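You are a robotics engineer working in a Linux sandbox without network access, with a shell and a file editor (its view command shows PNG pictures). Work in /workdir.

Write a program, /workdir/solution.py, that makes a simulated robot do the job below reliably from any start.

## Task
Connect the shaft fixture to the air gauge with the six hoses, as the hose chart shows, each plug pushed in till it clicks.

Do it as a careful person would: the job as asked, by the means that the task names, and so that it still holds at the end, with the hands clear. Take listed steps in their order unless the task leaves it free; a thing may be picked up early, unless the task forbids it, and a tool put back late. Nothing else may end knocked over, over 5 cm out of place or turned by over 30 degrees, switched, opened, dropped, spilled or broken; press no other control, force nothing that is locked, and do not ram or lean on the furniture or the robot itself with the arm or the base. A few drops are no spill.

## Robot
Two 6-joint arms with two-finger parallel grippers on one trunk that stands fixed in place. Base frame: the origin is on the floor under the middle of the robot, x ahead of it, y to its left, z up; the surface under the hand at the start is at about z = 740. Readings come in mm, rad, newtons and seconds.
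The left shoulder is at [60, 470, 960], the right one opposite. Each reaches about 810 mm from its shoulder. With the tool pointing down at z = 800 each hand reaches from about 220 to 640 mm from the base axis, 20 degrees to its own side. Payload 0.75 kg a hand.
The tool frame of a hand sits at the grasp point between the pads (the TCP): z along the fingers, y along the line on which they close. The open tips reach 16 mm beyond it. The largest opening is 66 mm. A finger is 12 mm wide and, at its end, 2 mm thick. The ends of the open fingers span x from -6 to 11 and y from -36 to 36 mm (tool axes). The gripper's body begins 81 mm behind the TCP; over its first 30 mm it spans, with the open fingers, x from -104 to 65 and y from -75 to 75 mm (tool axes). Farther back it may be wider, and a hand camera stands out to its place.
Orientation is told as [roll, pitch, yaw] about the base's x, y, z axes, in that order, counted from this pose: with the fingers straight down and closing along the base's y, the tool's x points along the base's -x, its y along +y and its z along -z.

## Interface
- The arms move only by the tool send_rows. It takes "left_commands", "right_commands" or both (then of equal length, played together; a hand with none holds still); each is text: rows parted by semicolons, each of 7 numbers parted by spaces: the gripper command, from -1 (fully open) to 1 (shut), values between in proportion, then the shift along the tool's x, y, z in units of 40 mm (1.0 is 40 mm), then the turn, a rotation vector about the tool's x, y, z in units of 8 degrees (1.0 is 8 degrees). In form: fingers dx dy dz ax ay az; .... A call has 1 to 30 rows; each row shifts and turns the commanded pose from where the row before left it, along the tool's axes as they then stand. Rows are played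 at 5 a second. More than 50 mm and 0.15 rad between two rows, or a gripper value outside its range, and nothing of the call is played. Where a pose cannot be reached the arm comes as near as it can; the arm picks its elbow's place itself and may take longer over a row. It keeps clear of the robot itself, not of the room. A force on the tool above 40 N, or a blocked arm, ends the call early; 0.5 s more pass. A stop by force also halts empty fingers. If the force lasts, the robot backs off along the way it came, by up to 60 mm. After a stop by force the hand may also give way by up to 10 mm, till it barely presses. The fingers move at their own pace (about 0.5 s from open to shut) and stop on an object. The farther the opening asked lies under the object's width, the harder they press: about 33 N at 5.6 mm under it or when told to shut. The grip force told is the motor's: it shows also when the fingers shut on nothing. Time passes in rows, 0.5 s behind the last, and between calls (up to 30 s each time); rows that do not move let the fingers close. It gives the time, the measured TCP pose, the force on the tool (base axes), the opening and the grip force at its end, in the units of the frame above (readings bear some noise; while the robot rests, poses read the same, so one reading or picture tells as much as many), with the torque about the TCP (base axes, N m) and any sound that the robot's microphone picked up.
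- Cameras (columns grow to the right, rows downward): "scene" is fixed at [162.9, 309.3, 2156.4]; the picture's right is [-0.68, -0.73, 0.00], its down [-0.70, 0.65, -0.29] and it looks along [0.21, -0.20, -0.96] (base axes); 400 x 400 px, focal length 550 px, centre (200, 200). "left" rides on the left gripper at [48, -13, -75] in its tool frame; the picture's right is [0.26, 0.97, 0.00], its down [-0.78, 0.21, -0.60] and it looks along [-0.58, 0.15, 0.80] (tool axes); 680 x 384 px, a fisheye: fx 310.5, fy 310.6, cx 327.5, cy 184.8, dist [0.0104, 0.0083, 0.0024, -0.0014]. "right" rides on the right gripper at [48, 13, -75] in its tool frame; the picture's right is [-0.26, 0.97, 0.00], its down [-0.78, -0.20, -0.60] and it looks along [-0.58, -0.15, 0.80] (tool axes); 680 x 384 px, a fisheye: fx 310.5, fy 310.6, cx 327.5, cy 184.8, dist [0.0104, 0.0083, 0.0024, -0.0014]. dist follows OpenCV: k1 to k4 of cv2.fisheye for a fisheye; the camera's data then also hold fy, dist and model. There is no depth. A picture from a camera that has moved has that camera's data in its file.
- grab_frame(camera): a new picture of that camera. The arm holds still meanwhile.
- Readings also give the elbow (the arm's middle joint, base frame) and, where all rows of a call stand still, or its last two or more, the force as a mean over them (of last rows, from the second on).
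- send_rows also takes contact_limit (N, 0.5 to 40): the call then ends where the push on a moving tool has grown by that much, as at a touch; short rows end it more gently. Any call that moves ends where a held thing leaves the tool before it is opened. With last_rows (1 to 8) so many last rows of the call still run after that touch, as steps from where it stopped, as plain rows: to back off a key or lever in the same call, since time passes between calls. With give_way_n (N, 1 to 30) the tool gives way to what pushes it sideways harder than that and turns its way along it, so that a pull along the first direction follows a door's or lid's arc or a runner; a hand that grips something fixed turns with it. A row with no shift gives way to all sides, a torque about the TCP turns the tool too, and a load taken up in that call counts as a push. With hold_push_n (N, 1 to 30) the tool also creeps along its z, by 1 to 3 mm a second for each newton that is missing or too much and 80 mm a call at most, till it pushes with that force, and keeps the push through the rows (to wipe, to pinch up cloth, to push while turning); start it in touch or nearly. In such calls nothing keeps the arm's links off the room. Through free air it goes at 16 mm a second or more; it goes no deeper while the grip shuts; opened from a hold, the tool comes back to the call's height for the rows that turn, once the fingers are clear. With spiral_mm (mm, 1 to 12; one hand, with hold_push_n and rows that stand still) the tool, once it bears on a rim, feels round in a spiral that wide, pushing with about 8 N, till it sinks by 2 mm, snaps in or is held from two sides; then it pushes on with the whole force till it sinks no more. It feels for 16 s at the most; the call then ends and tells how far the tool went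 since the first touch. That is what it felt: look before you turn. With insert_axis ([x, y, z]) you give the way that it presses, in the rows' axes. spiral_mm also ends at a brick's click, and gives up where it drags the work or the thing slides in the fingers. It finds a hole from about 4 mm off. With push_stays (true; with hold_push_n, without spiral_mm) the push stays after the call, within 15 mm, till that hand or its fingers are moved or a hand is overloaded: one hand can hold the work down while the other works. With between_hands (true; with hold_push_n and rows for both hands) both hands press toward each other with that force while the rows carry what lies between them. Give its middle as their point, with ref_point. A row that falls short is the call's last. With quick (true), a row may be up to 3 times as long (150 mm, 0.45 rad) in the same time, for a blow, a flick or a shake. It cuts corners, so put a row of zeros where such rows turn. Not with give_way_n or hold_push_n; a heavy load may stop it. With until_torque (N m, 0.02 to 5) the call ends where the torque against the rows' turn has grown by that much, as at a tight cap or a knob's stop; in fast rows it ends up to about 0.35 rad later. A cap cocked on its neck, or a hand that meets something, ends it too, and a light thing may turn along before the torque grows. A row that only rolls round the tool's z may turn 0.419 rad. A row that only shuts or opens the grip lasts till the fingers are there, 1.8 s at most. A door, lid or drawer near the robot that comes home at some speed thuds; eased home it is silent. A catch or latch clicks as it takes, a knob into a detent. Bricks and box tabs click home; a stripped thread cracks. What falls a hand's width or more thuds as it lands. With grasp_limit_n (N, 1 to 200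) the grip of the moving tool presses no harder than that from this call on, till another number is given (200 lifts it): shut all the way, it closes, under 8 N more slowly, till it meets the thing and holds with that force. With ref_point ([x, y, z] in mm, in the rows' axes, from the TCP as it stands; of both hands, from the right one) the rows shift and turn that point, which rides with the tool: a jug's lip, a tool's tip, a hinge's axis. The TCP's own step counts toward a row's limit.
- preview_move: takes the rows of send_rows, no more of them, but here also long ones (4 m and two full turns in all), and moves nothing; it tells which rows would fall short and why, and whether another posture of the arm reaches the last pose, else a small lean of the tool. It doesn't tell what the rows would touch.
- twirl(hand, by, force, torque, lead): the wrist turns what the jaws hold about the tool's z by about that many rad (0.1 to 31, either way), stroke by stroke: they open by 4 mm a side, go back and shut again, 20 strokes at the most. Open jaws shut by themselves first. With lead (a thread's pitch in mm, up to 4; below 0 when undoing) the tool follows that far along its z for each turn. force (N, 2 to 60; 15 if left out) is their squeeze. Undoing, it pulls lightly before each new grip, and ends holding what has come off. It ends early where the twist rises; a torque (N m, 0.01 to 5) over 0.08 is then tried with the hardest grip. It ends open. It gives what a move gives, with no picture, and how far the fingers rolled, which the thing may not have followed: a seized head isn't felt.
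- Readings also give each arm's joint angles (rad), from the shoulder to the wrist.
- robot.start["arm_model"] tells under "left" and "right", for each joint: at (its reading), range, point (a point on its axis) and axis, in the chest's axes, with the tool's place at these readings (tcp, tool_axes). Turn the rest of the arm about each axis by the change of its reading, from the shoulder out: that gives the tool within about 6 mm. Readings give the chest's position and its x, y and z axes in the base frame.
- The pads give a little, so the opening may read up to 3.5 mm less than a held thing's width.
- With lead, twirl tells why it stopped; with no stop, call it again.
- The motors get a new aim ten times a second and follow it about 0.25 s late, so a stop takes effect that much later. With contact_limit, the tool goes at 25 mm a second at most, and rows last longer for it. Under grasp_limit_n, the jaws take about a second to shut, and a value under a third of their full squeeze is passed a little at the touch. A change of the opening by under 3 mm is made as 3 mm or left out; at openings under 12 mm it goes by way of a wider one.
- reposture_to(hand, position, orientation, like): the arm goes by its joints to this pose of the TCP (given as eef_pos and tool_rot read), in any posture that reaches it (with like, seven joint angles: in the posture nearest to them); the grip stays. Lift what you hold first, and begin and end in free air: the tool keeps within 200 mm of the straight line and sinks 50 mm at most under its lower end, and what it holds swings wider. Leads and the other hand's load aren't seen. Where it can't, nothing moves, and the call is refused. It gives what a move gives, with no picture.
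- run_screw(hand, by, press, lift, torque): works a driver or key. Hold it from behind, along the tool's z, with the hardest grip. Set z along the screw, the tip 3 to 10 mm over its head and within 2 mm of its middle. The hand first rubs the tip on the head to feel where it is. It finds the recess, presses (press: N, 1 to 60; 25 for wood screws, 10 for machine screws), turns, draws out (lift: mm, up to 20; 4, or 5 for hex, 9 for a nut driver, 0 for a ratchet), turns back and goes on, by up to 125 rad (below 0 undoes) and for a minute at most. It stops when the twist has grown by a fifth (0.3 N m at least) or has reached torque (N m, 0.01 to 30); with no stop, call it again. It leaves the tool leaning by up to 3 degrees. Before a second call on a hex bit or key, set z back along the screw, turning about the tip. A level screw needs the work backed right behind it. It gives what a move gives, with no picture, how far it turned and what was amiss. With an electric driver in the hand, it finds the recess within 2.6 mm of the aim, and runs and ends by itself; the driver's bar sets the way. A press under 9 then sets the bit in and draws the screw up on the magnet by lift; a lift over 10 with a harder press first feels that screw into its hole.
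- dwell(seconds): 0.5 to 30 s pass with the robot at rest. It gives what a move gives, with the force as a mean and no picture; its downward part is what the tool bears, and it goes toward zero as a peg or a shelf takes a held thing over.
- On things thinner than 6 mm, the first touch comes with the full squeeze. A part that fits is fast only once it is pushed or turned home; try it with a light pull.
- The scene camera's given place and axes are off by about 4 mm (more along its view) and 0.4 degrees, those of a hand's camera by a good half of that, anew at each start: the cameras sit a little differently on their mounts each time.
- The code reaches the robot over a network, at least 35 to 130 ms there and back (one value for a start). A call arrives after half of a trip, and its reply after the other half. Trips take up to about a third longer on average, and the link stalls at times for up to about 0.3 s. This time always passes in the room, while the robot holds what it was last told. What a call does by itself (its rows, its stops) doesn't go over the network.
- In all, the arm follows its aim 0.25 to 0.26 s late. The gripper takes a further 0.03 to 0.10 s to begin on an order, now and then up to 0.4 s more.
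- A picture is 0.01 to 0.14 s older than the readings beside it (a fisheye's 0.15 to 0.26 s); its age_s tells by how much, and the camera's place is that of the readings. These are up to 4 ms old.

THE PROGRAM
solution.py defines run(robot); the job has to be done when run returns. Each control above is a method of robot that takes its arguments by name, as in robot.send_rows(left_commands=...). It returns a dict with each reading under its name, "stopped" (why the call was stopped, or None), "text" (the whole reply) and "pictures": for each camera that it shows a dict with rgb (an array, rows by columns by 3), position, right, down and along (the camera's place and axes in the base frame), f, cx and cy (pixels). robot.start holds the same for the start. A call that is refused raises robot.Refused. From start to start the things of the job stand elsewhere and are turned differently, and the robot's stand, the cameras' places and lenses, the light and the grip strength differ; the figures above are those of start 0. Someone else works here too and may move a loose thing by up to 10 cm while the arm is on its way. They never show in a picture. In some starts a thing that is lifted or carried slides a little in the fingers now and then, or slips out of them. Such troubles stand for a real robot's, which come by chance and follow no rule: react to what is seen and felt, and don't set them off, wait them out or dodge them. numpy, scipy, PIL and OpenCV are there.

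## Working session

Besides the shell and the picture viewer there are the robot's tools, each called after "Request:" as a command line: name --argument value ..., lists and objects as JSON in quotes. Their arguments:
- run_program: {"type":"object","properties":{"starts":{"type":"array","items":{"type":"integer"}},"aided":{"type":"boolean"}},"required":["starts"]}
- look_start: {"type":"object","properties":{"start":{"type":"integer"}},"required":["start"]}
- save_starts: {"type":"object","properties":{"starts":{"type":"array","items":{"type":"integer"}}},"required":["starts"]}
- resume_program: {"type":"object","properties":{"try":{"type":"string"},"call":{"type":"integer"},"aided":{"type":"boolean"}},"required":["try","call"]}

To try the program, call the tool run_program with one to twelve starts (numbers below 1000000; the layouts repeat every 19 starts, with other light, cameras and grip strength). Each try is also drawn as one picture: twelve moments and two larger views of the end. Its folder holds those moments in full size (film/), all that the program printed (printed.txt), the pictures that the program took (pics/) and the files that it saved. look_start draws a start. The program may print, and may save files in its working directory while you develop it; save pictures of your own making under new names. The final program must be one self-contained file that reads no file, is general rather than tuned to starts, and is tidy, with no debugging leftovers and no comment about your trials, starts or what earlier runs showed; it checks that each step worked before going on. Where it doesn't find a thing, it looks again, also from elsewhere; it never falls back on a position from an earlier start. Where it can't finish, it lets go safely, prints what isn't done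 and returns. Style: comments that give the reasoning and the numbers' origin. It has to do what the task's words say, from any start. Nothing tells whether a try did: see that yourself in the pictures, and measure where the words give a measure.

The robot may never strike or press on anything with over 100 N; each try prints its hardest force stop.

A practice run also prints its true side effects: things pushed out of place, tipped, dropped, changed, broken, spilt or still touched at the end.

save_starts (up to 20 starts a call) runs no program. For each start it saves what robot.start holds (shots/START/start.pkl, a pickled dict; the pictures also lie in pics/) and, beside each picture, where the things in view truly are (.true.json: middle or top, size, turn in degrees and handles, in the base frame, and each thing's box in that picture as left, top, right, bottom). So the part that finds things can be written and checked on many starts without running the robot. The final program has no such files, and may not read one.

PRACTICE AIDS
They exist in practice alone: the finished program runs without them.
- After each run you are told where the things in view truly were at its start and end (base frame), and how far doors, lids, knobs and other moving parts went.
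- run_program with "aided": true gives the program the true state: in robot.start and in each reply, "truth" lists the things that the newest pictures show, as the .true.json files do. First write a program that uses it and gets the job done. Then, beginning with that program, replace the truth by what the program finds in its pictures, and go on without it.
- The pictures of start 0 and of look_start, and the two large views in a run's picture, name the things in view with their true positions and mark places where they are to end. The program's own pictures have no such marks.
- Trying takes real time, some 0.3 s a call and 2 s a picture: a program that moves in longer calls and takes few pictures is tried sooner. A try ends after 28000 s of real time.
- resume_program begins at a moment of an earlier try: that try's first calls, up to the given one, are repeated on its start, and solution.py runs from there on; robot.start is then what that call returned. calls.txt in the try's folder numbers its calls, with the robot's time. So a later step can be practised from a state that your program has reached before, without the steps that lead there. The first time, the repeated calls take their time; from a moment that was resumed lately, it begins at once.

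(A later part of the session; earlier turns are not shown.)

```bash
cd /workdir && cat src/35_setup.py src/37_chart.py src/40_grasp.py src/45_insert.py
```

```text
def parked(arm):
    """Beside the work and above everything, out of the other arm's way."""
    return np.array([300.0, arm.side * 400.0, 940.0]), tool_axes(0.0)


def anchor_camera(arm):
    """Look at the fingers against the bench, half open, from one place after another."""
    arm.opening = 40.0
    for y in (400.0, 330.0, 260.0):
        arm.move((np.array([300.0, arm.side * y, 880.0]), tool_axes(np.radians(-5))), rest=3)
        if arm.rig.survey.anchor(arm.look()):
            break
    arm.opening = 66.0


def row_middle(view, row):
    """A guess at the middle of all six sockets: the row goes on where a finger hides its end."""
    step = unit(row[-1] - row[0]) * PITCH
    beyond = np.array([row[0] - step, row[-1] + step])
    hidden = view.behind_fingers(beyond, 5.0) | ~view.shows(beyond)
    return row.mean(0) + (int(hidden[1]) - int(hidden[0])) * step * (6 - len(row)) / 2


def sight_whole_row(arm, name, middle):
    """Find a view that has all six sockets of a block between the fingers."""
    R = tool_axes(np.radians(28), np.radians(-8) * arm.side)
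    for shift in (0, 0, 0, 20, -20, 50, -50):
        pose = arm.facing(middle + [0, shift, 0], 300, R, through=(-15.0, 0.0, -20.0))
        if not arm.reaches(*pose):
            continue
        arm.move(pose, rest=3)
        view = arm.look()
        rows = [r for r in socket_rows(view) if block_name(view, r) == name]
        if rows and len(rows[0]) == 6 and arm.rig.survey.adopt(name, rows[0], view):
            return True
        if rows and not shift:
            middle = row_middle(view, rows[0])
    return False


def calibrate_on(arm, name, views):
    """Look at a block from different sides; each view narrows down the arm's offsets. A view
    that leaves doubt which socket is which waits for the others. Tells whether most of the
    views were of use and all agree."""
    survey, waiting, good = arm.rig.survey, [], 0
    for along, distance, lean, yaw, roll in views:
        middle, inward = survey.block(name)
        poses = [arm.facing(middle + np.cross(UP, inward) * arm.side * along, distance,
                            tool_axes(*np.radians([lean - less, arm.side * yaw, arm.side * roll]))) for less in (0, 4, 8)]
        pose = next((pose for pose in poses if arm.reaches(*pose)), None)
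        if pose is None:
            continue
        arm.move(pose, rest=3)
        for view in [arm.look()] + waiting:
            waiting = [other for other in waiting if other is not view]
            shift = survey.row_shift(survey.place(view), name)
            if shift is None:
                waiting.append(view)
            else:
                good += survey.observe(view, name, 8, least=2, shift=shift)
            log("calib", None if shift is None else shift.round(), good)
    log("note", "calibrated", arm.hand, name, good, round(survey.misfit(arm.hand), 1))
    return good >= len(views) / 2 and survey.misfit(arm.hand) < 2.5


# Views of a block: the point looked at (mm toward the arm's own side), the camera's distance,
# and the tool's lean, yaw and roll (degrees). They grow in boldness as the doubt shrinks.
FIRST_VIEWS = ((10, 220, 24, -14, -6), (20, 210, 20, -38, 0), (30, 190, 15, -5, 8), (50, 170, 28, 22, -15),
               (60, 130, 25, 0, 0), (0, 130, 27, -5, -14))
FURTHER_VIEWS = ((50, 190, 22, -25, 0), (60, 130, 27, 0, -10))


# Places from which an arm looks for the blocks, with y toward its own side; the later sets are
# only used if the earlier ones left a socket without an arm for it.
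SWEEPS = (((330, 200, 860), (330, 40, 860)),
          ((300, 120, 880), (360, -10, 870), (300, 290, 880)),
          ((370, 260, 850), (370, 150, 850), (280, 0, 860), (380, 70, 880)))


def survey_blocks(arm, sweep):
    """Find the blocks that have sockets on this arm's side, and calibrate the arm on them."""
    for x, y, z in sweep:
        arm.move((np.array([x, arm.side * y, z]), tool_axes(np.radians(28), np.radians(-8) * arm.side)), rest=3)
        view = arm.look()
        for name, row in [(block_name(view, row), row) for row in socket_rows(view)]:
            if name in arm.blocks or (arm.side * row[:, 1]).max() < -80:
                continue
            if not sight_whole_row(arm, name, row_middle(view, row)):
                continue
            if not calibrate_on(arm, name, FURTHER_VIEWS if arm.blocks else FIRST_VIEWS):
                arm.blocks = []
                arm.rig.survey.forget(arm.hand)
                raise Setback(f"the {arm.hand} camera's views of the {name} do not agree")
            arm.blocks.append(name)
# How much darker than the paper each bar is printed, in red, green and blue (as logarithms).
# The white bar is only an outline; it gets the letter and the number that are left over.
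INKS = {"red": (0.15, 1.0, 1.0), "blue": (1.1, 0.7, 0.15), "yellow": (0.1, 0.2, 1.2),
        "green": (1.1, 0.45, 0.85), "black": (1.2, 1.2, 1.2)}
# The chart's condensed type, A to F and 1 to 6, as pen strokes on a grid of 9 x 9 points.
LETTERS = ("08 30 50 88 77 17", "18 10 60 71 73 54 14 64 75 77 68 18", "73 71 50 30 11 17 28 68 77 76",
           "10 60 71 77 68 18 10", "60 10 14 54 14 18 68", "60 10 14 54 14 18")
DIGITS = ("11 40 48", "02 11 20 50 71 73 26 08 78", "12 11 30 50 71 73 64 44 64 75 77 68 28 17 16",
          "68 60 40 06 07 87", "70 10 14 33 53 74 77 58 28 17 16", "71 60 20 11 17 38 58 77 74 53 33 14")


@functools.lru_cache(maxsize=None)
def glyphs(stroke):
    """In units of which a bar is 240 long: 24 high and 12 wide; more and less blurred."""
    image = np.full((8 * 29, 8 * 19), 255, np.uint8)
    points = (np.array([[int(x), int(y)] for x, y in stroke.split()]) - [4, 4]) * [1.2, 2.55] + [9.5, 14.5]
    cv2.polylines(image, [np.rint(8 * points).astype(np.int32)], False, 0, 8 * 4)
    return [cv2.GaussianBlur(image.astype(np.float32), (0, 0), 8 * blur)[2::4, 2::4] for blur in (1.2, 1.7, 2.3)]


def chart_plane(survey):
    """The chart stands some 260 mm behind the fixture's face and leans back by about 25 degrees."""
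    middle, inward = survey.block("fixture")
    return middle + 260 * inward + 110 * UP, np.cross(inward, UP), -unit(UP + 0.47 * inward)


def chart_bars(view, plane):
    """The chart's filled bars in a view laid flat on a plane: colour -> left and right end."""
    step = 1.5
    grid = plane_grid(*plane, 350, 190, step)
    ink = cv2.morphologyEx(view.sample(grid, view.log_rgb), cv2.MORPH_BLACKHAT, np.ones((27, 1), np.uint8))
    inked = (ink.max(-1) > 0.45) & view.shows(grid)
    _, labels, stats, _ = cv2.connectedComponentsWithStats(inked.astype(np.uint8), connectivity=4)
    areas, bars = stats[:, cv2.CC_STAT_AREA] * step ** 2, {}
    for k in sorted(np.flatnonzero(areas > 1500)[1:], key=lambda k: areas[k]):
        points = grid[labels == k]
        middle = points.mean(0)
        axes = np.linalg.svd(points - middle, full_matrices=False)[2][:2]
        axes *= np.sign(axes[0] @ plane[1])
        along, across = axes @ (points - middle).T
        if axes[0] @ plane[1] > 0.9 and 19 < np.ptp(across) < 34 and areas[k] > 0.75 * np.ptp(along) * np.ptp(across):
            tint = np.median(ink[labels == k], axis=0)
            colour = max(INKS, key=lambda colour: unit(INKS[colour]) @ tint)
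            bars[colour] = middle + np.outer([along.min(), along.max()], axes[0])
    return bars


def glyph_scores(view, bars, obstacles):
    """How well each letter matches left of each bar, and each digit right of it; 0 where that
    place is hidden. The indices: side, colour, glyph. The right glyph misfits by 0.02 to 0.06."""
    scores = np.zeros((2, len(COLOURS), 6))
    whole = {colour: ends for colour, ends in bars.items() if 215 < np.linalg.norm(ends[1] - ends[0]) < 290}
    if len(whole) < 3:
        return scores
    for side, strokes in enumerate((LETTERS, DIGITS)):
        column = np.array([ends[side] for ends in whole.values()])
        down = np.linalg.svd(column - column.mean(0))[2][0]
        for colour, ends in whole.items():
            along = (ends[1] - ends[0]) / 240
            grid = plane_grid(ends[side] + 25 * (2 * side - 1) * along, along,
                              -np.sign(down[2]) * down * np.linalg.norm(along), 13, 17, 0.5)
            middle = grid[8:-8:4, 12:-12:4]
            if view.behind_fingers(middle, 0.0).any() or any(part.hides(view.p, middle).any() for part in obstacles):
                continue
            patch = view.sample(grid).astype(np.float32).mean(-1)
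            misfit = 1 - np.array([max(cv2.matchTemplate(patch, glyph, cv2.TM_CCOEFF_NORMED).max() for glyph in glyphs(stroke))
                                   for stroke in strokes])
            if misfit.min() < 0.15:
                scores[side, COLOURS.index(colour)] = -np.log(misfit)
    return scores


def best_order(scores):
    """Each colour gets a glyph of its own. Gives these, and the lead over the next best choice."""
    orders = np.array(list(itertools.permutations(range(6))))
    totals = scores[np.arange(6), orders].sum(1)
    second, best = np.argsort(totals)[-2:]
    return orders[best].tolist(), totals[best] - totals[second]


def read_chart(arm):
    """Colour -> its socket on the fixture and on the gauge. The camera looks through the gap
    between the fingers, which lies 9 degrees to the side; the gauge's tower may hide the
    numbers, so the views go round to the left till the reading leaves no doubt. One clear view
    gives a lead of 0.6 or more."""
    plane, scores = chart_plane(arm.rig.survey), 0
    target, lead = plane[0] - 50 * plane[1], 0
    for y, z in ((110, 1000), (170, 1010), (250, 1000), (60, 1030), (330, 980), (140, 950), (20, 970)):
        yaw = np.arctan2(target[1] - y, target[0] - 300) - np.radians(9) * arm.side
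        pose = np.array([370.0, y, z]), tool_axes(np.radians(18), yaw)
        if not arm.reaches(*pose):
            continue
        arm.move(pose, rest=3)
        view = arm.look()
        bars = chart_bars(view, plane)
        if len(bars) >= 3:
            target = np.mean(list(bars.values()), axis=(0, 1))
        scores = scores + glyph_scores(view, bars, arm.rig.survey.obstacles())
        (letters, first_lead), (digits, second_lead) = map(best_order, scores)
        log("note", "chart", letters, digits, round(first_lead, 2), round(second_lead, 2), len(bars))
        lead = min(first_lead, second_lead)
        if lead > 1.2:
            break
    if lead < 0.45:
        raise Setback("the chart can't be read")
    return {colour: (("fixture", letter), ("gauge", digit)) for colour, letter, digit in zip(COLOURS, letters, digits)}
CARRY_Z = SOCKET_Z + 37         # a carried plug's height: well over the plugged hoses
WIDE_OPEN = 66.0
PICK_OPENING = 25.0             # leaves 4 mm on each side of the hexagon's corners
GRIP_POINT = -4.5               # on the plug's axis; the fingers end 9 mm before a socket's face
HOSE_LENGTH = 450.0             # from boot to boot, measured in the pictures
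PAD_X = 2.6                     # the pads' middle in the tool frame


def label(socket):
    return "ABCDEF"[socket[1]] if socket[0] == "fixture" else str(socket[1] + 1)


class Hold:
    """How a plug lies in the fingers: its middle and its axes in the tool frame."""

    def __init__(self, p, R):
        self.p, self.R = p, R

    @classmethod
    def between(cls, tool, plug):
        return cls((plug.p - tool[0]) @ tool[1], tool[1].T @ plug.R)

    @classmethod
    def nominal(cls, lean, point=GRIP_POINT, z=10.0):
        """The plug's axis passes the pads' middle at this z, with its own `point`."""
        R = tool_axes(np.radians(lean)).T
        return cls([PAD_X, 0, z] - point * R[:, 0], R)

    def plug_pose(self, p, R):
        return p + R @ self.p, R @ self.R

    def tool_pose(self, middle, yaw, roll=0.0):
        """The tool's pose that puts the plug level at this place and heading."""
        axis = self.R[:, 0]
        side = unit(np.cross(axis, [0, 0, 1.0]))
        R = plug_axes(yaw, 0, roll) @ np.array([axis, side, np.cross(axis, side)])
        return middle - R @ self.p, R

    def fit_to_push(self):
        """Leaning enough, on the hexagon, and not at the very end of the fingers."""
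        axis = self.R[:, 0]
        point = (PAD_X - self.p[0]) / axis[0]
        return 12 < np.degrees(np.arcsin(axis[2])) < 42 and -14 < point < 2 and self.p[2] + point * axis[2] < 14.5


def grasp_pose(plug, lean, roll, reverse=False):
    """Fingers round the hexagon, as deep as the bench allows."""
    R = plug_axes(plug.yaw + np.pi * reverse, np.arcsin(plug.R[2, 0]) * (1 - 2 * reverse)) @ tool_axes(lean, 0, roll)
    p = plug.p + GRIP_POINT * plug.R[:, 0] - R @ [PAD_X, 0, 6]
    lowest = (p + gripper_points(PICK_OPENING) @ R.T)[:, 2].min()
    return p + R[:, 2] * min(0, lowest - BENCH_Z) / -R[2, 2], R


def backed_off(pose, distance):
    return pose[0] - distance * pose[1][:, 2], pose[1]


def clearance(pose, opening, obstacles, load=()):
    points = pose[0] + np.r_[gripper_points(opening), np.reshape(load, (-1, 3))] @ pose[1].T
    return min((part.distance(points).min() for part in obstacles), default=np.inf)


def socket_roll(arm, socket, hold):
    """The least roll with which the arm can push. Toward its own side, a roll leaves it more
    length to spare at the far sockets; the other way, it keeps the wrist bent at the near ones."""
    survey = arm.rig.survey
    inward = survey.block(socket[0])[1]
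    for roll, slack in ((0, 45), (5, 42), (-5, 45), (10, 38), (-10, 45), (15, 34), (-15, 45), (20, 22)):
        roll = -arm.side * np.radians(roll)
        poses = [hold.tool_pose(survey.socket(*socket) - gap * inward, np.arctan2(inward[1], inward[0]), roll)
                 for gap in (PLUG_SHOULDER, 70)]
        if all(arm.reaches(*pose, slack) for pose in poses):
            return roll
    return None


def grasps(arm, plug, leans, reverse=False, slack=10):
    """The grasps that the arm reaches without touching anything, the plainest first."""
    obstacles = arm.rig.survey.obstacles()
    options = [(lean, roll) for lean in leans for roll in (0, -5, 5, -10, 10)]
    for lean, roll in sorted(options, key=lambda o: abs(o[0] - leans[0]) + 1.5 * abs(o[1])):
        pose = grasp_pose(plug, np.radians(lean), np.radians(roll), reverse)
        way = [backed_off(pose, distance) for distance in (0, 35, 70)]
        if all(arm.reaches(*p, slack) for p in way) and min(clearance(p, PICK_OPENING, obstacles) for p in way) > 3 \
                and arm.turns_back(*pose):
            yield pose


def grasp_for_socket(arm, plug, socket, slack=10):
    """A lean of 15 degrees or more keeps the flaring fingers off the socket's face."""
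    for pose in grasps(arm, plug, (25, 28, 22, 32, 19, 16), slack=slack):
        if socket_roll(arm, socket, Hold.between(pose, plug)) is not None:
            return pose
    return None


def any_grasp(arm, plug, slack=10):
    """For shifting a plug on the bench, the fingers may also stand upright or face its tail."""
    for reverse in (False, True):
        for pose in grasps(arm, plug, (22, 28, 35, 15, 8, 0, -8), reverse, slack):
            return pose
    return None


def measure_hold(arm, view, hold):
    """The plug lies flat between the pads; it may have slid, tipped and rolled onto its flats.
    Gives the hold and the strength of the edges that bear it out."""
    def pose_of(x):
        R = hold.R @ plug_axes(x[3], x[4], x[5])
        return view.tool_p + view.tool_R @ (hold.p + hold.R @ x[:3]), view.tool_R @ R

    def fit(along=0.0, up=0.0, rise=0.0):
        spin = np.radians(30) if arm.reading("width") < 13.4 else 0.0
        return fit_edges(view, lambda p, R: plug_edges(view, p, R), pose_of,
                         [along, 0, up, 0, rise, spin], [2.0, 0.4, 1.2, 0.006, 0.025, 0.12])

    x, strength = fit()
    if strength < 0.66:
        others = [fit(along, up, rise) for along in (-5, 0, 5) for up in (0, -3) for rise in (-0.12, 0, 0.12)]
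        trace("wide", arm, strength=strength, x=x[:3], angles=np.degrees(x[3:]))
        x, strength = max([(x, strength + 0.02), *others], key=lambda other: other[1])
    trace("hold", arm, x=x[:3], angles=np.degrees(x[3:]), strength=strength)
    view.hold = pose_of(x)
    return Hold(hold.p + hold.R @ x[:3], hold.R @ plug_axes(x[3], x[4])), strength


def boot_colour(view, p, R):
    """The colour of a held plug's boot. In the hand's shadow it is darker by 0.45 (as a
    logarithm) than it would be on the bench."""
    toward = unit(np.cross(R[:, 0], np.cross(view.p - p, R[:, 0])))
    side = np.cross(R[:, 0], toward)
    boot = np.array([p + x * R[:, 0] + 5.8 * (np.cos(a) * toward + np.sin(a) * side)
                     for x in (-15, -18, -21) for a in np.linspace(-0.7, 0.7, 5)])
    bench = lattice(range(-110, 10, 6), range(-120, 121, 6)) + [*view.tool_p[:2], BENCH_Z]
    bench = bench[view.shows(bench) & ~view.behind_fingers(bench, 2)]
    boot, bench = (np.median(view.sample(points[None], view.log_rgb)[0], axis=0) for points in (boot, bench))
    return COLOURS[np.argmax(colour_shares(boot - bench + 0.45))]
class Insertion:
    """A held plug on its way into a socket. Places are those of the plug's tip, told from the
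    socket's mouth as (depth, left, up)."""
    STANDOFF = -26.0
    SEATED = PLUG_TIP - PLUG_SHOULDER
    # A call ends as blocked where the waist trails by 0.13 rad.
    WAIST_TORQUE = 1000 * 0.108 * Arm.STIFFNESS[0]

    def __init__(self, arm, hold, socket):
        self.arm, self.hold, self.socket, self.survey = arm, hold, socket, arm.rig.survey
        self.roll = socket_roll(arm, socket, hold) or 0.0
        self.offset = np.zeros(2)
        self.lift = 0.0

    def frame(self):
        inward = self.survey.block(self.socket[0])[1]
        return self.survey.socket(*self.socket), np.array([inward, np.cross(UP, inward), UP])

    def pose(self, depth, aside=0.0):
        mouth, axes = self.frame()
        middle = mouth + np.r_[depth - PLUG_TIP, self.offset + [aside, 0]] @ axes
        return self.hold.tool_pose(middle, np.arctan2(axes[0, 1], axes[0, 0]), self.roll)

    def standoff(self):
        """A little toward the camera's side, from where the plug doesn't hide its socket."""
        return self.pose(self.STANDOFF, 5 * np.sign(self.arm.mount[0][1]))

    def tip(self):
        (mouth, axes), (p, R) = self.frame(), self.hold.plug_pose(*self.arm.pose())
        return axes @ (p + PLUG_TIP * R[:, 0] - mouth)

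    def inspect(self):
        """From the standoff the camera has both the plug and its socket in view. Gives the
        plug's colour."""
        view = self.arm.look()
        self.survey.observe(view, self.socket[0], 3)
        self.hold, strength = measure_hold(self.arm, view, self.hold)
        trace("inspect", self.arm, tip=self.tip())
        if strength < 0.55 or not self.hold.fit_to_push():
            raise Setback("the plug sits badly in the fingers")
        return boot_colour(view, *self.hold.plug_pose(view.tool_p, view.tool_R))

    def line_up(self):
        """Creep up to 3 mm before the mouth; where that ends too far aside, take a new run-up."""
        for attempt in range(4):
            self.arm.creep(self.pose(-20), free=not attempt)
            for depth in (-15, -9, -3):
                self.arm.creep(self.pose(depth))
            trace("lined", self.arm, tip=self.tip(), off=self.offset)
            if np.linalg.norm(self.tip()[1:] - self.offset) < 1.3:
                break
        return self.tip()[1:]

    def probe(self):
        """Tells whether the nipple goes in. In the bore it sinks by 4 mm or more under 7 N,
        and by 7 mm or more under 13 N; on the rim only the pads give."""
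        self.arm.creep(self.pose(2.5), rows=3, free=False)
        trace("poked", self.arm, tip=self.tip())
        self.lift = 0.0
        for force, least in ((4, -9), (7, 2.8), (10, 4.0), (13, 5.5)):
            self.press(force)
            if self.tip()[0] < least:
                return False
        return True

    def enter(self):
        """Get the nipple into the bore, whose chamfer catches it within about 1.8 mm. Each miss
        rules out a patch of the face; the next try aims at the likeliest place that is left."""
        places = lattice(*[np.arange(-5, 5.1, 0.5)] * 2)[:, :2]
        nearness = np.exp(-((places[:, None] - places) ** 2).sum(-1) / (2 * 1.3 ** 2))
        belief = nearness[len(places) // 2].copy()
        for _ in range(6):
            self.offset = places[np.argmax(nearness @ belief)]
            tried = self.line_up()
            if self.probe():
                return
            belief *= 0.1 + ramp(np.linalg.norm(places - tried, axis=1), 1.2, 2.4)
            self.withdraw()
            self.inspect()
        raise Setback(f"the plug does not enter socket {label(self.socket)}")

    def withdraw(self):
        self.arm.move(self.pose(-8), self.standoff(), step=8, rest=3, free=False)

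    def press(self, force, shake=True):
        """Push along the socket's axis; tells whether the arm could have pushed harder.

        Where the push asks too much of the soft waist, it turns toward the line from the
        shoulder, and the bore takes the sideways part. A pushed plug tends to ride up (by about
        a ninth of the force) and to buckle in the fingers, so its height is steered back."""
        mouth, axes = self.frame()
        levers = np.cross(mouth - self.arm.chain.shoulder, axes)[:, 2]
        torque = levers[0] * force
        side = (np.clip(torque, -self.WAIST_TORQUE, self.WAIST_TORQUE) - torque) / levers[1]
        depth, _, height = self.tip()
        height = np.clip(height - self.offset[1], -2.5, 2.5) * (force > 7)
        self.lift = np.clip(self.lift - 0.15 * height, -2, 2) * (force > 7)
        lift = self.lift - 0.11 * force - 0.6 * height
        self.arm.press(self.pose(depth + np.sign(force)), mouth, [force, side, lift] @ axes, shake)
        trace("push", self.arm, F=force, side=side, lift=lift, tip=self.tip())
        return np.hypot(force, side) < 32

    def push_home(self, forces, slide):
        """Push ever harder, until the click, until the plug has slid so far in the fingers or
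        until the robot's limit of 40 N comes near; then ease off."""
        clicks = self.arm.rig.clicks
        for force in forces:
            if not self.press(force) or self.arm.rig.clicks > clicks or self.tip()[0] > self.SEATED + slide:
                break
        self.press(0, shake=False)


def plug_depth(view, survey, socket):
    """How deep a plug is in its socket, and the strength of the edges that bear this out."""
    mouth, inward = survey.socket(*socket), survey.block(socket[0])[1]

    def pose_of(x):
        R = plug_axes(np.arctan2(inward[1], inward[0]))
        return mouth + R @ [x[0] - PLUG_TIP, x[1], x[2]], R @ plug_axes(0, 0, x[3])

    def outside(p, R):
        pieces = plug_edges(view, p, R)
        return pieces[pieces[..., 0].mean(1) < PLUG_SHOULDER - 0.1]

    fits = [fit_edges(view, outside, pose_of, [depth, 0, 0, spin], [2.0, 0.7, 0.3, 0.15])
            for depth in (13, 8, 3) for spin in (0, np.radians(30))]
    x, strength = max(fits, key=lambda fit: fit[1])
    return x[0], strength
```

```bash
cd /workdir && cat src/50_handling.py
```

```text
def is_near(a, b, mm, degrees):
    return np.linalg.norm(a[0] - b[0]) < mm and np.linalg.norm(rotvec(a[1].T @ b[1])) < np.radians(degrees)


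class Handling:
    """Finding plugs, picking them up, putting them down and plugging them in."""
    LOOK_BACK = 75.0        # from this far before a grasp, the camera sees the plug clear of the fingers

    def __init__(self, rig):
        self.rig, self.survey, self.arms = rig, rig.survey, list(rig.arms.values())
        self.active = None      # the arm at work
        self.hold = None        # how it holds a plug, if it does
        self.origin = None      # that plug as it lay, and the view of the bench there
        self.loose = []         # the plugs on the bench, as last seen
        self.haunts = {}        # colour -> where such a plug was last missed or lost
        self.clicked = set()    # sockets
        self.doubts = []        # a socket for each time that a plug was refused for its colour
        self.looks = 0

    # ---- getting about

    def use(self, arm):
        """One arm works at a time; the other waits at its own side."""
        if self.active not in (None, arm):
            self.park()
        self.active = arm

    def park(self):
        self.active.opening = WIDE_OPEN
        self.travel(parked(self.active))

    def travel(self, goal, rest=1):
        """Up, across and down; where a block or a plug is in the way, back from it first."""
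        arm, hold, obstacles = self.active, self.hold, self.survey.obstacles()
        here = arm.pose()
        load = () if hold is None else hold.p + np.concatenate([part.corners for part in PLUG]) @ hold.R.T

        def room(pose):
            return clearance(pose, max(arm.opening, PICK_OPENING), obstacles, load)

        def via(pose, x, z):
            return np.array([min(pose[0][0], x), pose[0][1], max(pose[0][2], z)]), pose[1]

        enough = min(8, room(here) - 1, room(goal) - 1)
        for low in (CARRY_Z, min(CARRY_Z, here[0][2] + 8)):
            for x in (np.inf, 480, 450, 420, 380):
                way = [via(here, np.inf, low), via(here, x, low), via(here, x, CARRY_Z),
                       via(goal, x, CARRY_Z), via(goal, np.inf, CARRY_Z), goal]
                way = [b for a, b in zip([here] + way, way) if b is goal or not is_near(a, b, 2, 1)]
                steps = [pose for a, b in zip([here] + way, way) for pose in poses_between(a, b, 15)]
                if min(arm.chain.stretch(*pose) for pose in steps) > 2 and min(map(room, steps)) >= enough:
                    return arm.move(*way, step=35 if hold is None else 22, rest=rest, free=hold is None)
        raise Setback("there is no clear way")

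    def takers(self, socket):
        """The arms that can push a plug into this socket, the one that does it more easily first."""
        rolls = {arm: socket_roll(arm, socket, Hold.nominal(25)) for arm in self.arms if socket[0] in arm.blocks}
        return sorted((arm for arm in rolls if rolls[arm] is not None), key=lambda arm: (abs(rolls[arm]), arm.side))

    # ---- finding plugs

    def scan(self, missing=None):
        """Look, and bring the list of loose plugs up to date; `missing` is a colour that was
        already sought in vain."""
        bench = BenchMap(self.active.look(), self.survey)
        found, unseen = bench.plugs(), []
        for old in self.loose:
            same = [new for new in found if np.linalg.norm(new.p - old.p) < 10 + 15 * (new.colour == old.colour)]
            if not same and bench.shows(old):
                # A shadow, or a hose across it, spoils a plug's colours but leaves most of its edges.
                again = bench.refine(old.p, old.yaw)
                if again.strength > 0.6 and np.linalg.norm(again.p - old.p) < 10:
                    again.colour, again.likeness = old.colour, old.likeness
                    found.append(again)
                    continue
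            if same and same[0].likeness < old.likeness:
                same[0].colour, same[0].likeness = old.colour, old.likeness
            elif not same and bench.shows_plainly(old):
                self.haunts[old.colour] = old.p
            elif not same:
                unseen.append(old)
        if missing:
            found += bench.strays(missing, found + unseen)
        self.loose = found + unseen
        log("scan", [(P.colour[:3], *P.p[:2].round().astype(int).tolist(), round(np.degrees(P.yaw)), round(float(P.quality), 2)) for P in found])
        return bench, found

    def look_at(self, place, height=190, missing=None):
        """Look down on a place, or as near to it as an arm gets; each time from a little
        elsewhere, so that no finger or glare hides the same spot twice."""
        if self.active.side * place[1] < -45:
            self.use(next(arm for arm in self.arms if arm is not self.active))
        arm, self.looks = self.active, self.looks + 1
        p = np.array([place[0] - 45, place[1], BENCH_Z + height]) + [10, 20, 0] * heading(2.4 * self.looks)
        inward = unit([300, arm.side * 250, p[2]] - p)
        for pose in [(p + back * inward, tool_axes(0.0)) for back in range(0, 300, 10)]:
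            if arm.reaches(*pose) and clearance(pose, WIDE_OPEN, self.survey.obstacles()) > 15:
                break
        arm.opening = WIDE_OPEN
        self.travel(pose, rest=3)
        return self.scan(missing)[0]

    def known(self, colour, count):
        return sorted((plug for plug in self.loose if plug.colour == colour),
                      key=lambda plug: (not plug.fresh, -plug.quality))[:count]

    def search(self, colour, count):
        """A fresh sight of so many loose plugs of a colour: first where they were, then ever
        farther from there."""
        places = [plug.p for plug in self.known(colour, count) if not plug.fresh]
        if colour in self.haunts:
            places += [self.haunts[colour]] * 2
        last = places[0] if places else self.active.pose()[0]
        sweep = np.r_[lattice((460, 340), range(-390, 400, 130)), lattice((560,), (-420, 250)), lattice((240,), (-200, 0, 200))]
        for tries, place in enumerate(places + sorted(sweep, key=lambda place: np.linalg.norm((place - last)[:2]))):
            if sum(plug.fresh for plug in self.known(colour, count)) == count:
                break
            self.look_at(place, missing=colour if tries >= 2 else None)
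        return self.known(colour, count)

    def disturb(self):
        for plug in self.loose:
            plug.fresh = False

    # ---- picking up and putting down

    def approach(self, plug, plan):
        """Go before a plug and look again till the hand stands right for it as it now lies."""
        arm, pose = self.active, plan(plug)
        arm.opening = WIDE_OPEN
        for _ in range(4):
            self.travel(backed_off(pose, self.LOOK_BACK), rest=3)
            bench, found = self.scan()
            same = [new for new in found if new.colour == plug.colour and np.linalg.norm(new.p - plug.p) < 40]
            if not same:
                self.haunts[plug.colour] = plug.p
                self.loose = [old for old in self.loose if old is not plug]
                raise Setback(f"the {plug.colour} plug is not where it was")
            plug = min(same, key=lambda new: np.linalg.norm(new.p - plug.p))
            pose = plan(plug)
            if pose is None:
                raise Setback(f"the {plug.colour} plug has moved out of reach")
            if is_near(arm.pose(), backed_off(pose, self.LOOK_BACK), 15, 12):
                break
        return bench, plug, pose

    def close_on(self, pose, crowded):
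        """The fingers come down shut and open just over the thing, which sweeps aside hoses that
        hang there. Beside a hose that lies against it they open less, so as to land between the two."""
        arm = self.active
        arm.grip(2.0, rest=2)
        for attempt in range(3):
            arm.move(backed_off(pose, 39), step=15, free=not attempt)
            for distance in (30, 22):
                arm.creep(backed_off(pose, distance))
            trace("above", arm, err=arm.pose()[0] - backed_off(pose, 22)[0], crowded=int(crowded))
            if is_near(arm.pose(), backed_off(pose, 22), 1.7 if crowded else 2.2, 3):
                break
        arm.grip(19.0 if crowded else PICK_OPENING)
        self.disturb()
        arm.creep(backed_off(pose, -1.0), rows=6, free=False)
        trace("down", arm, err=arm.pose()[0] - pose[0])
        if arm.pose()[0][2] > pose[0][2] + 2:
            arm.press(pose, pose[0], -4 * UP)
            arm.press(pose, pose[0], 0 * UP, shake=False)
            trace("pressed", arm, err=arm.pose()[0] - pose[0])
        before = arm.pose()
        arm.grip(0.0, rest=5)
        trace("shut", arm, err=arm.pose()[0] - pose[0])
        return (before[0] + arm.pose()[0]) / 2, arm.pose()[1]

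    def drag(self, shifts):
        """Move just over the bench, by the first of these shifts for which there is room."""
        arm, obstacles = self.active, self.survey.obstacles()
        p, R = arm.pose()
        for shift in shifts:
            poses = [(p + 6 * UP + share * shift, R) for share in (0.2, 0.6, 1.0)]
            if all(arm.reaches(*pose, 5) and clearance(pose, PICK_OPENING, obstacles) > 2 for pose in poses):
                return arm.move(poses[0], poses[-1], step=12, rest=0, free=False)

    def pick(self, arm, plug, plan):
        """Take a plug off the bench; plan(plug) gives the grasp."""
        self.use(arm)
        bench, plug, pose = self.approach(plug, plan)
        log("grasp", plug.p.round(1), round(np.degrees(plug.yaw)), round(np.degrees(np.arcsin(plug.R[2, 0]))), round(float(plug.quality), 2))
        self.origin, self.haunts[plug.colour] = (plug, bench), plug.p
        hold = Hold.between(self.close_on(pose, bench.is_crowded(plug)), plug)
        self.loose = [old for old in self.loose if old is not plug]
        if not self.has_plug():
            raise Setback(f"the fingers did not close on the {plug.colour} plug")
        # Shutting turns and shifts the plug till it lies flat in the middle between the pads.
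        axis = unit(hold.R[:, 0] * [1, 0, 1])
        self.hold = Hold(hold.p * [1, 0, 1], np.c_[axis, [0, 1, 0], np.cross(axis, [0, 1, 0])])
        # Lifted at once, its nose would hook a hose that hangs over it.
        self.drag(np.outer((-40, -30), heading(plug.yaw)))

    def has_plug(self):
        """A hexagon reads 12.8 mm across its flats and 14.6 across its corners."""
        return self.active.opening == 0 and 11.5 < self.active.reading("width") < 16

    def tug(self, plug):
        """Draw a plug that can't be gripped out by its hose."""
        bench = self.look_at(plug.p - [45, 0, 0], height=220)
        stretches = [(length, Plug(p - GRIP_POINT * heading(yaw), plug_axes(yaw), plug.colour))
                     for length, p, yaw in bench.follow_hose(plug)]
        for length, stretch in sorted(stretches, key=lambda option: option[0] + 100 * bench.is_crowded(option[1])):
            for arm in sorted(self.arms, key=lambda arm: -arm.side * stretch.p[1]):
                pose = any_grasp(arm, stretch, slack=14)
                if pose is None:
                    continue
                self.use(arm)
                self.travel(backed_off(pose, 55))
                log("note", "tug", stretch.p[:2].round().astype(int).tolist(), round(np.degrees(stretch.yaw)))
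                self.close_on(pose, bench.is_crowded(stretch))
                if not 2 < arm.reading("width") < 11.5:
                    raise Setback(f"the fingers did not close on the {plug.colour} hose")
                self.drag(self.tugs(plug, stretch, HOSE_LENGTH - length))
                return self.let_go(PICK_OPENING)
        raise Setback(f"the {plug.colour} hose is out of reach")

    def tugs(self, plug, stretch, rest):
        """Shifts of a gripped stretch of hose that leave the rest of it slack, the best first.
        The hose may push its plug forward again, so that should not be in line with a plugged socket."""
        mouths = [(self.survey.socket(*socket), colour) for socket, colour in self.survey.filled.items()]
        shifts = [-length * heading(way) for way in np.radians(range(-60, 61, 15)) for length in (100, 70, 40)]
        shifts = [shift for shift in shifts if all(np.linalg.norm(stretch.p + shift - mouth) < rest - 20
                                                   for mouth, colour in mouths if colour == plug.colour)]
        return sorted(shifts, key=lambda shift: 0.3 * shift[0] + 0.1 * shift @ stretch.R[:, 0]
                      - min([45] + [abs(plug.p[1] + shift[1] - mouth[1]) for mouth, _ in mouths]))

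    def heading_to_put(self, arm, hold, p, yaw):
        """The nearest heading at which the arm can lay a plug down at p, or None."""
        for twist in np.radians([0, 15, -15, 30, -30, 45, -45, 60, -60, 90, -90]):
            pose = hold.tool_pose(p, yaw + twist)
            if all(arm.reaches(*pose) for pose in (pose, backed_off(pose, self.LOOK_BACK))) and arm.turns_back(*pose) \
                    and clearance(pose, WIDE_OPEN, self.survey.obstacles(), [hold.p + PLUG_TIP * hold.R[:, 0]]) > 8:
                return yaw + twist
        return None

    def put_down(self, p, yaw, colour):
        """The fingers open wide: the hose swings the plug round, which would wedge it in a narrow gap."""
        arm, pose = self.active, self.hold.tool_pose(p, yaw)
        self.haunts[colour] = p
        self.travel((pose[0] + 15 * UP, pose[1]))
        arm.move((pose[0] - 1.0 * UP, pose[1]), step=8, free=False)
        trace("put", arm, err=arm.pose()[0] - pose[0], at=p, yaw=np.degrees(yaw))
        self.let_go(55.0)
        self.scan()

    def let_go(self, opening):
        arm, self.hold = self.active, None
        arm.grip(opening, rest=4)
        arm.move(backed_off(arm.pose(), 45), step=15, rest=0, free=False)
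        arm.opening = WIDE_OPEN
        arm.move(backed_off(arm.pose(), self.LOOK_BACK - 40), step=20, rest=3)
        self.disturb()

    # ---- plugging in

    def insert(self, socket, colour):
        """Plug in what the hand holds. Held by its hexagon, a plug slides from about 27 N on."""
        way = Insertion(self.active, self.hold, socket)
        self.travel(way.standoff(), rest=3)
        self.haunts[colour] = self.survey.socket(*socket) - [70, 0, 0]
        clicks = self.rig.clicks
        try:
            seen = way.inspect()
            log("colour", seen, colour)
            if seen != colour and (self.doubts.count(socket) < 3 or self.origin[0].likeness < 0.45):
                self.doubts.append(socket)
                raise Setback(f"the plug in the hand does not look {colour}")
            way.enter()
            way.push_home((17, 20, 23, 25, 27, 29), slide=3.5)
        except Setback as trouble:
            if self.has_plug() and way.tip()[0] < 5:
                self.hold = way.hold
                way.withdraw()
                raise
            print(f"Setback at socket {label(socket)}: {trouble}.")
        self.survey.filled[socket] = colour
        if self.rig.clicks > clicks:
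            self.clicked.add(socket)
        trace("done" if socket in self.clicked else "NOCLICK", self.active, socket=label(socket))
        self.let_go(PICK_OPENING)

    def seat(self, arm, socket, depth):
        """Push a plug home by its boot, where the fingers bear on a cone and can't slide off."""
        self.use(arm)
        way, clicks = Insertion(arm, Hold.nominal(25, point=-25, z=8), socket), self.rig.clicks
        arm.opening = 22.0
        self.travel(backed_off(way.pose(depth - 5), 36), rest=2)
        for back in (24, 12, 0):
            arm.creep(backed_off(way.pose(depth - 5), back), free=back > 12)
        arm.creep(way.pose(depth), free=False)
        arm.grip(0.0, rest=5)
        trace("boot", arm, tip=way.tip())
        try:
            if 6.5 < arm.reading("width") < 16:
                way.push_home((9, 15, 20, 24, 27, 30, 32, 34), slide=12)
        finally:
            if self.rig.clicks > clicks:
                self.clicked.add(socket)
            trace("done" if socket in self.clicked else "NOCLICK", arm, socket=label(socket))
            self.let_go(22.0)

    def depth_in(self, socket):
        """Look at a socket, from either side if need be: how deep its plug is in. Gives 0 if it
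        is empty, and None if hoses hide it."""
        takers = self.takers(socket)
        self.use(self.active if self.active in takers else takers[0])
        arm, (mouth, inward) = self.active, (self.survey.socket(*socket), self.survey.block(socket[0])[1])
        arm.opening = WIDE_OPEN
        for back, aside in ((95, 13), (75, 35), (75, -5)):
            pose = mouth - back * inward + [0, arm.side * aside, 75], tool_axes(0.0)
            if not arm.reaches(*pose):
                pose = pose[0], tool_axes(np.radians(12))
            self.travel(pose, rest=3)
            view = arm.look()
            if self.survey.measure(view, *socket, 3) is not None:
                return 0.0
            depth, strength = plug_depth(view, self.survey, socket)
            trace("depth", arm, socket=label(socket), depth=depth, strength=strength)
            if strength > 0.6:
                return depth
        return None

    def recover(self):
        """After a setback: put down what the hand still holds, and get it clear."""
        arm = self.active
        if self.hold is not None and self.has_plug():
            plug, bench = self.origin
            try:
                for p, yaw in bench.spots(plug.p, lambda p: np.clip(plug.yaw, -0.7, 0.7)):
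                    yaw = self.heading_to_put(arm, self.hold, p, yaw)
                    if yaw is not None:
                        return self.put_down(p, yaw, plug.colour)
            except Setback as trouble:
                print(f"Setback while laying the plug down: {trouble}.")
        if self.hold is not None:
            self.haunts[self.origin[0].colour] = arm.pose()[0]
        self.hold = None
        self.disturb()
        if arm.opening < WIDE_OPEN:
            arm.grip(max(arm.opening, PICK_OPENING if arm.pose()[0][2] > BENCH_Z + 35 else 45.0))
        p, R = arm.pose()
        if p[2] < CARRY_Z:
            arm.back_off((CARRY_Z - p[2]) / max(-R[2, 2], 0.5))
        arm.opening = WIDE_OPEN
        if not wrist_is_bent(arm.q, 0.1) or not arm.turns_back(*arm.pose()):
            arm.back_off(60)
            arm.set_aim(arm.solve(*parked(arm)))
```

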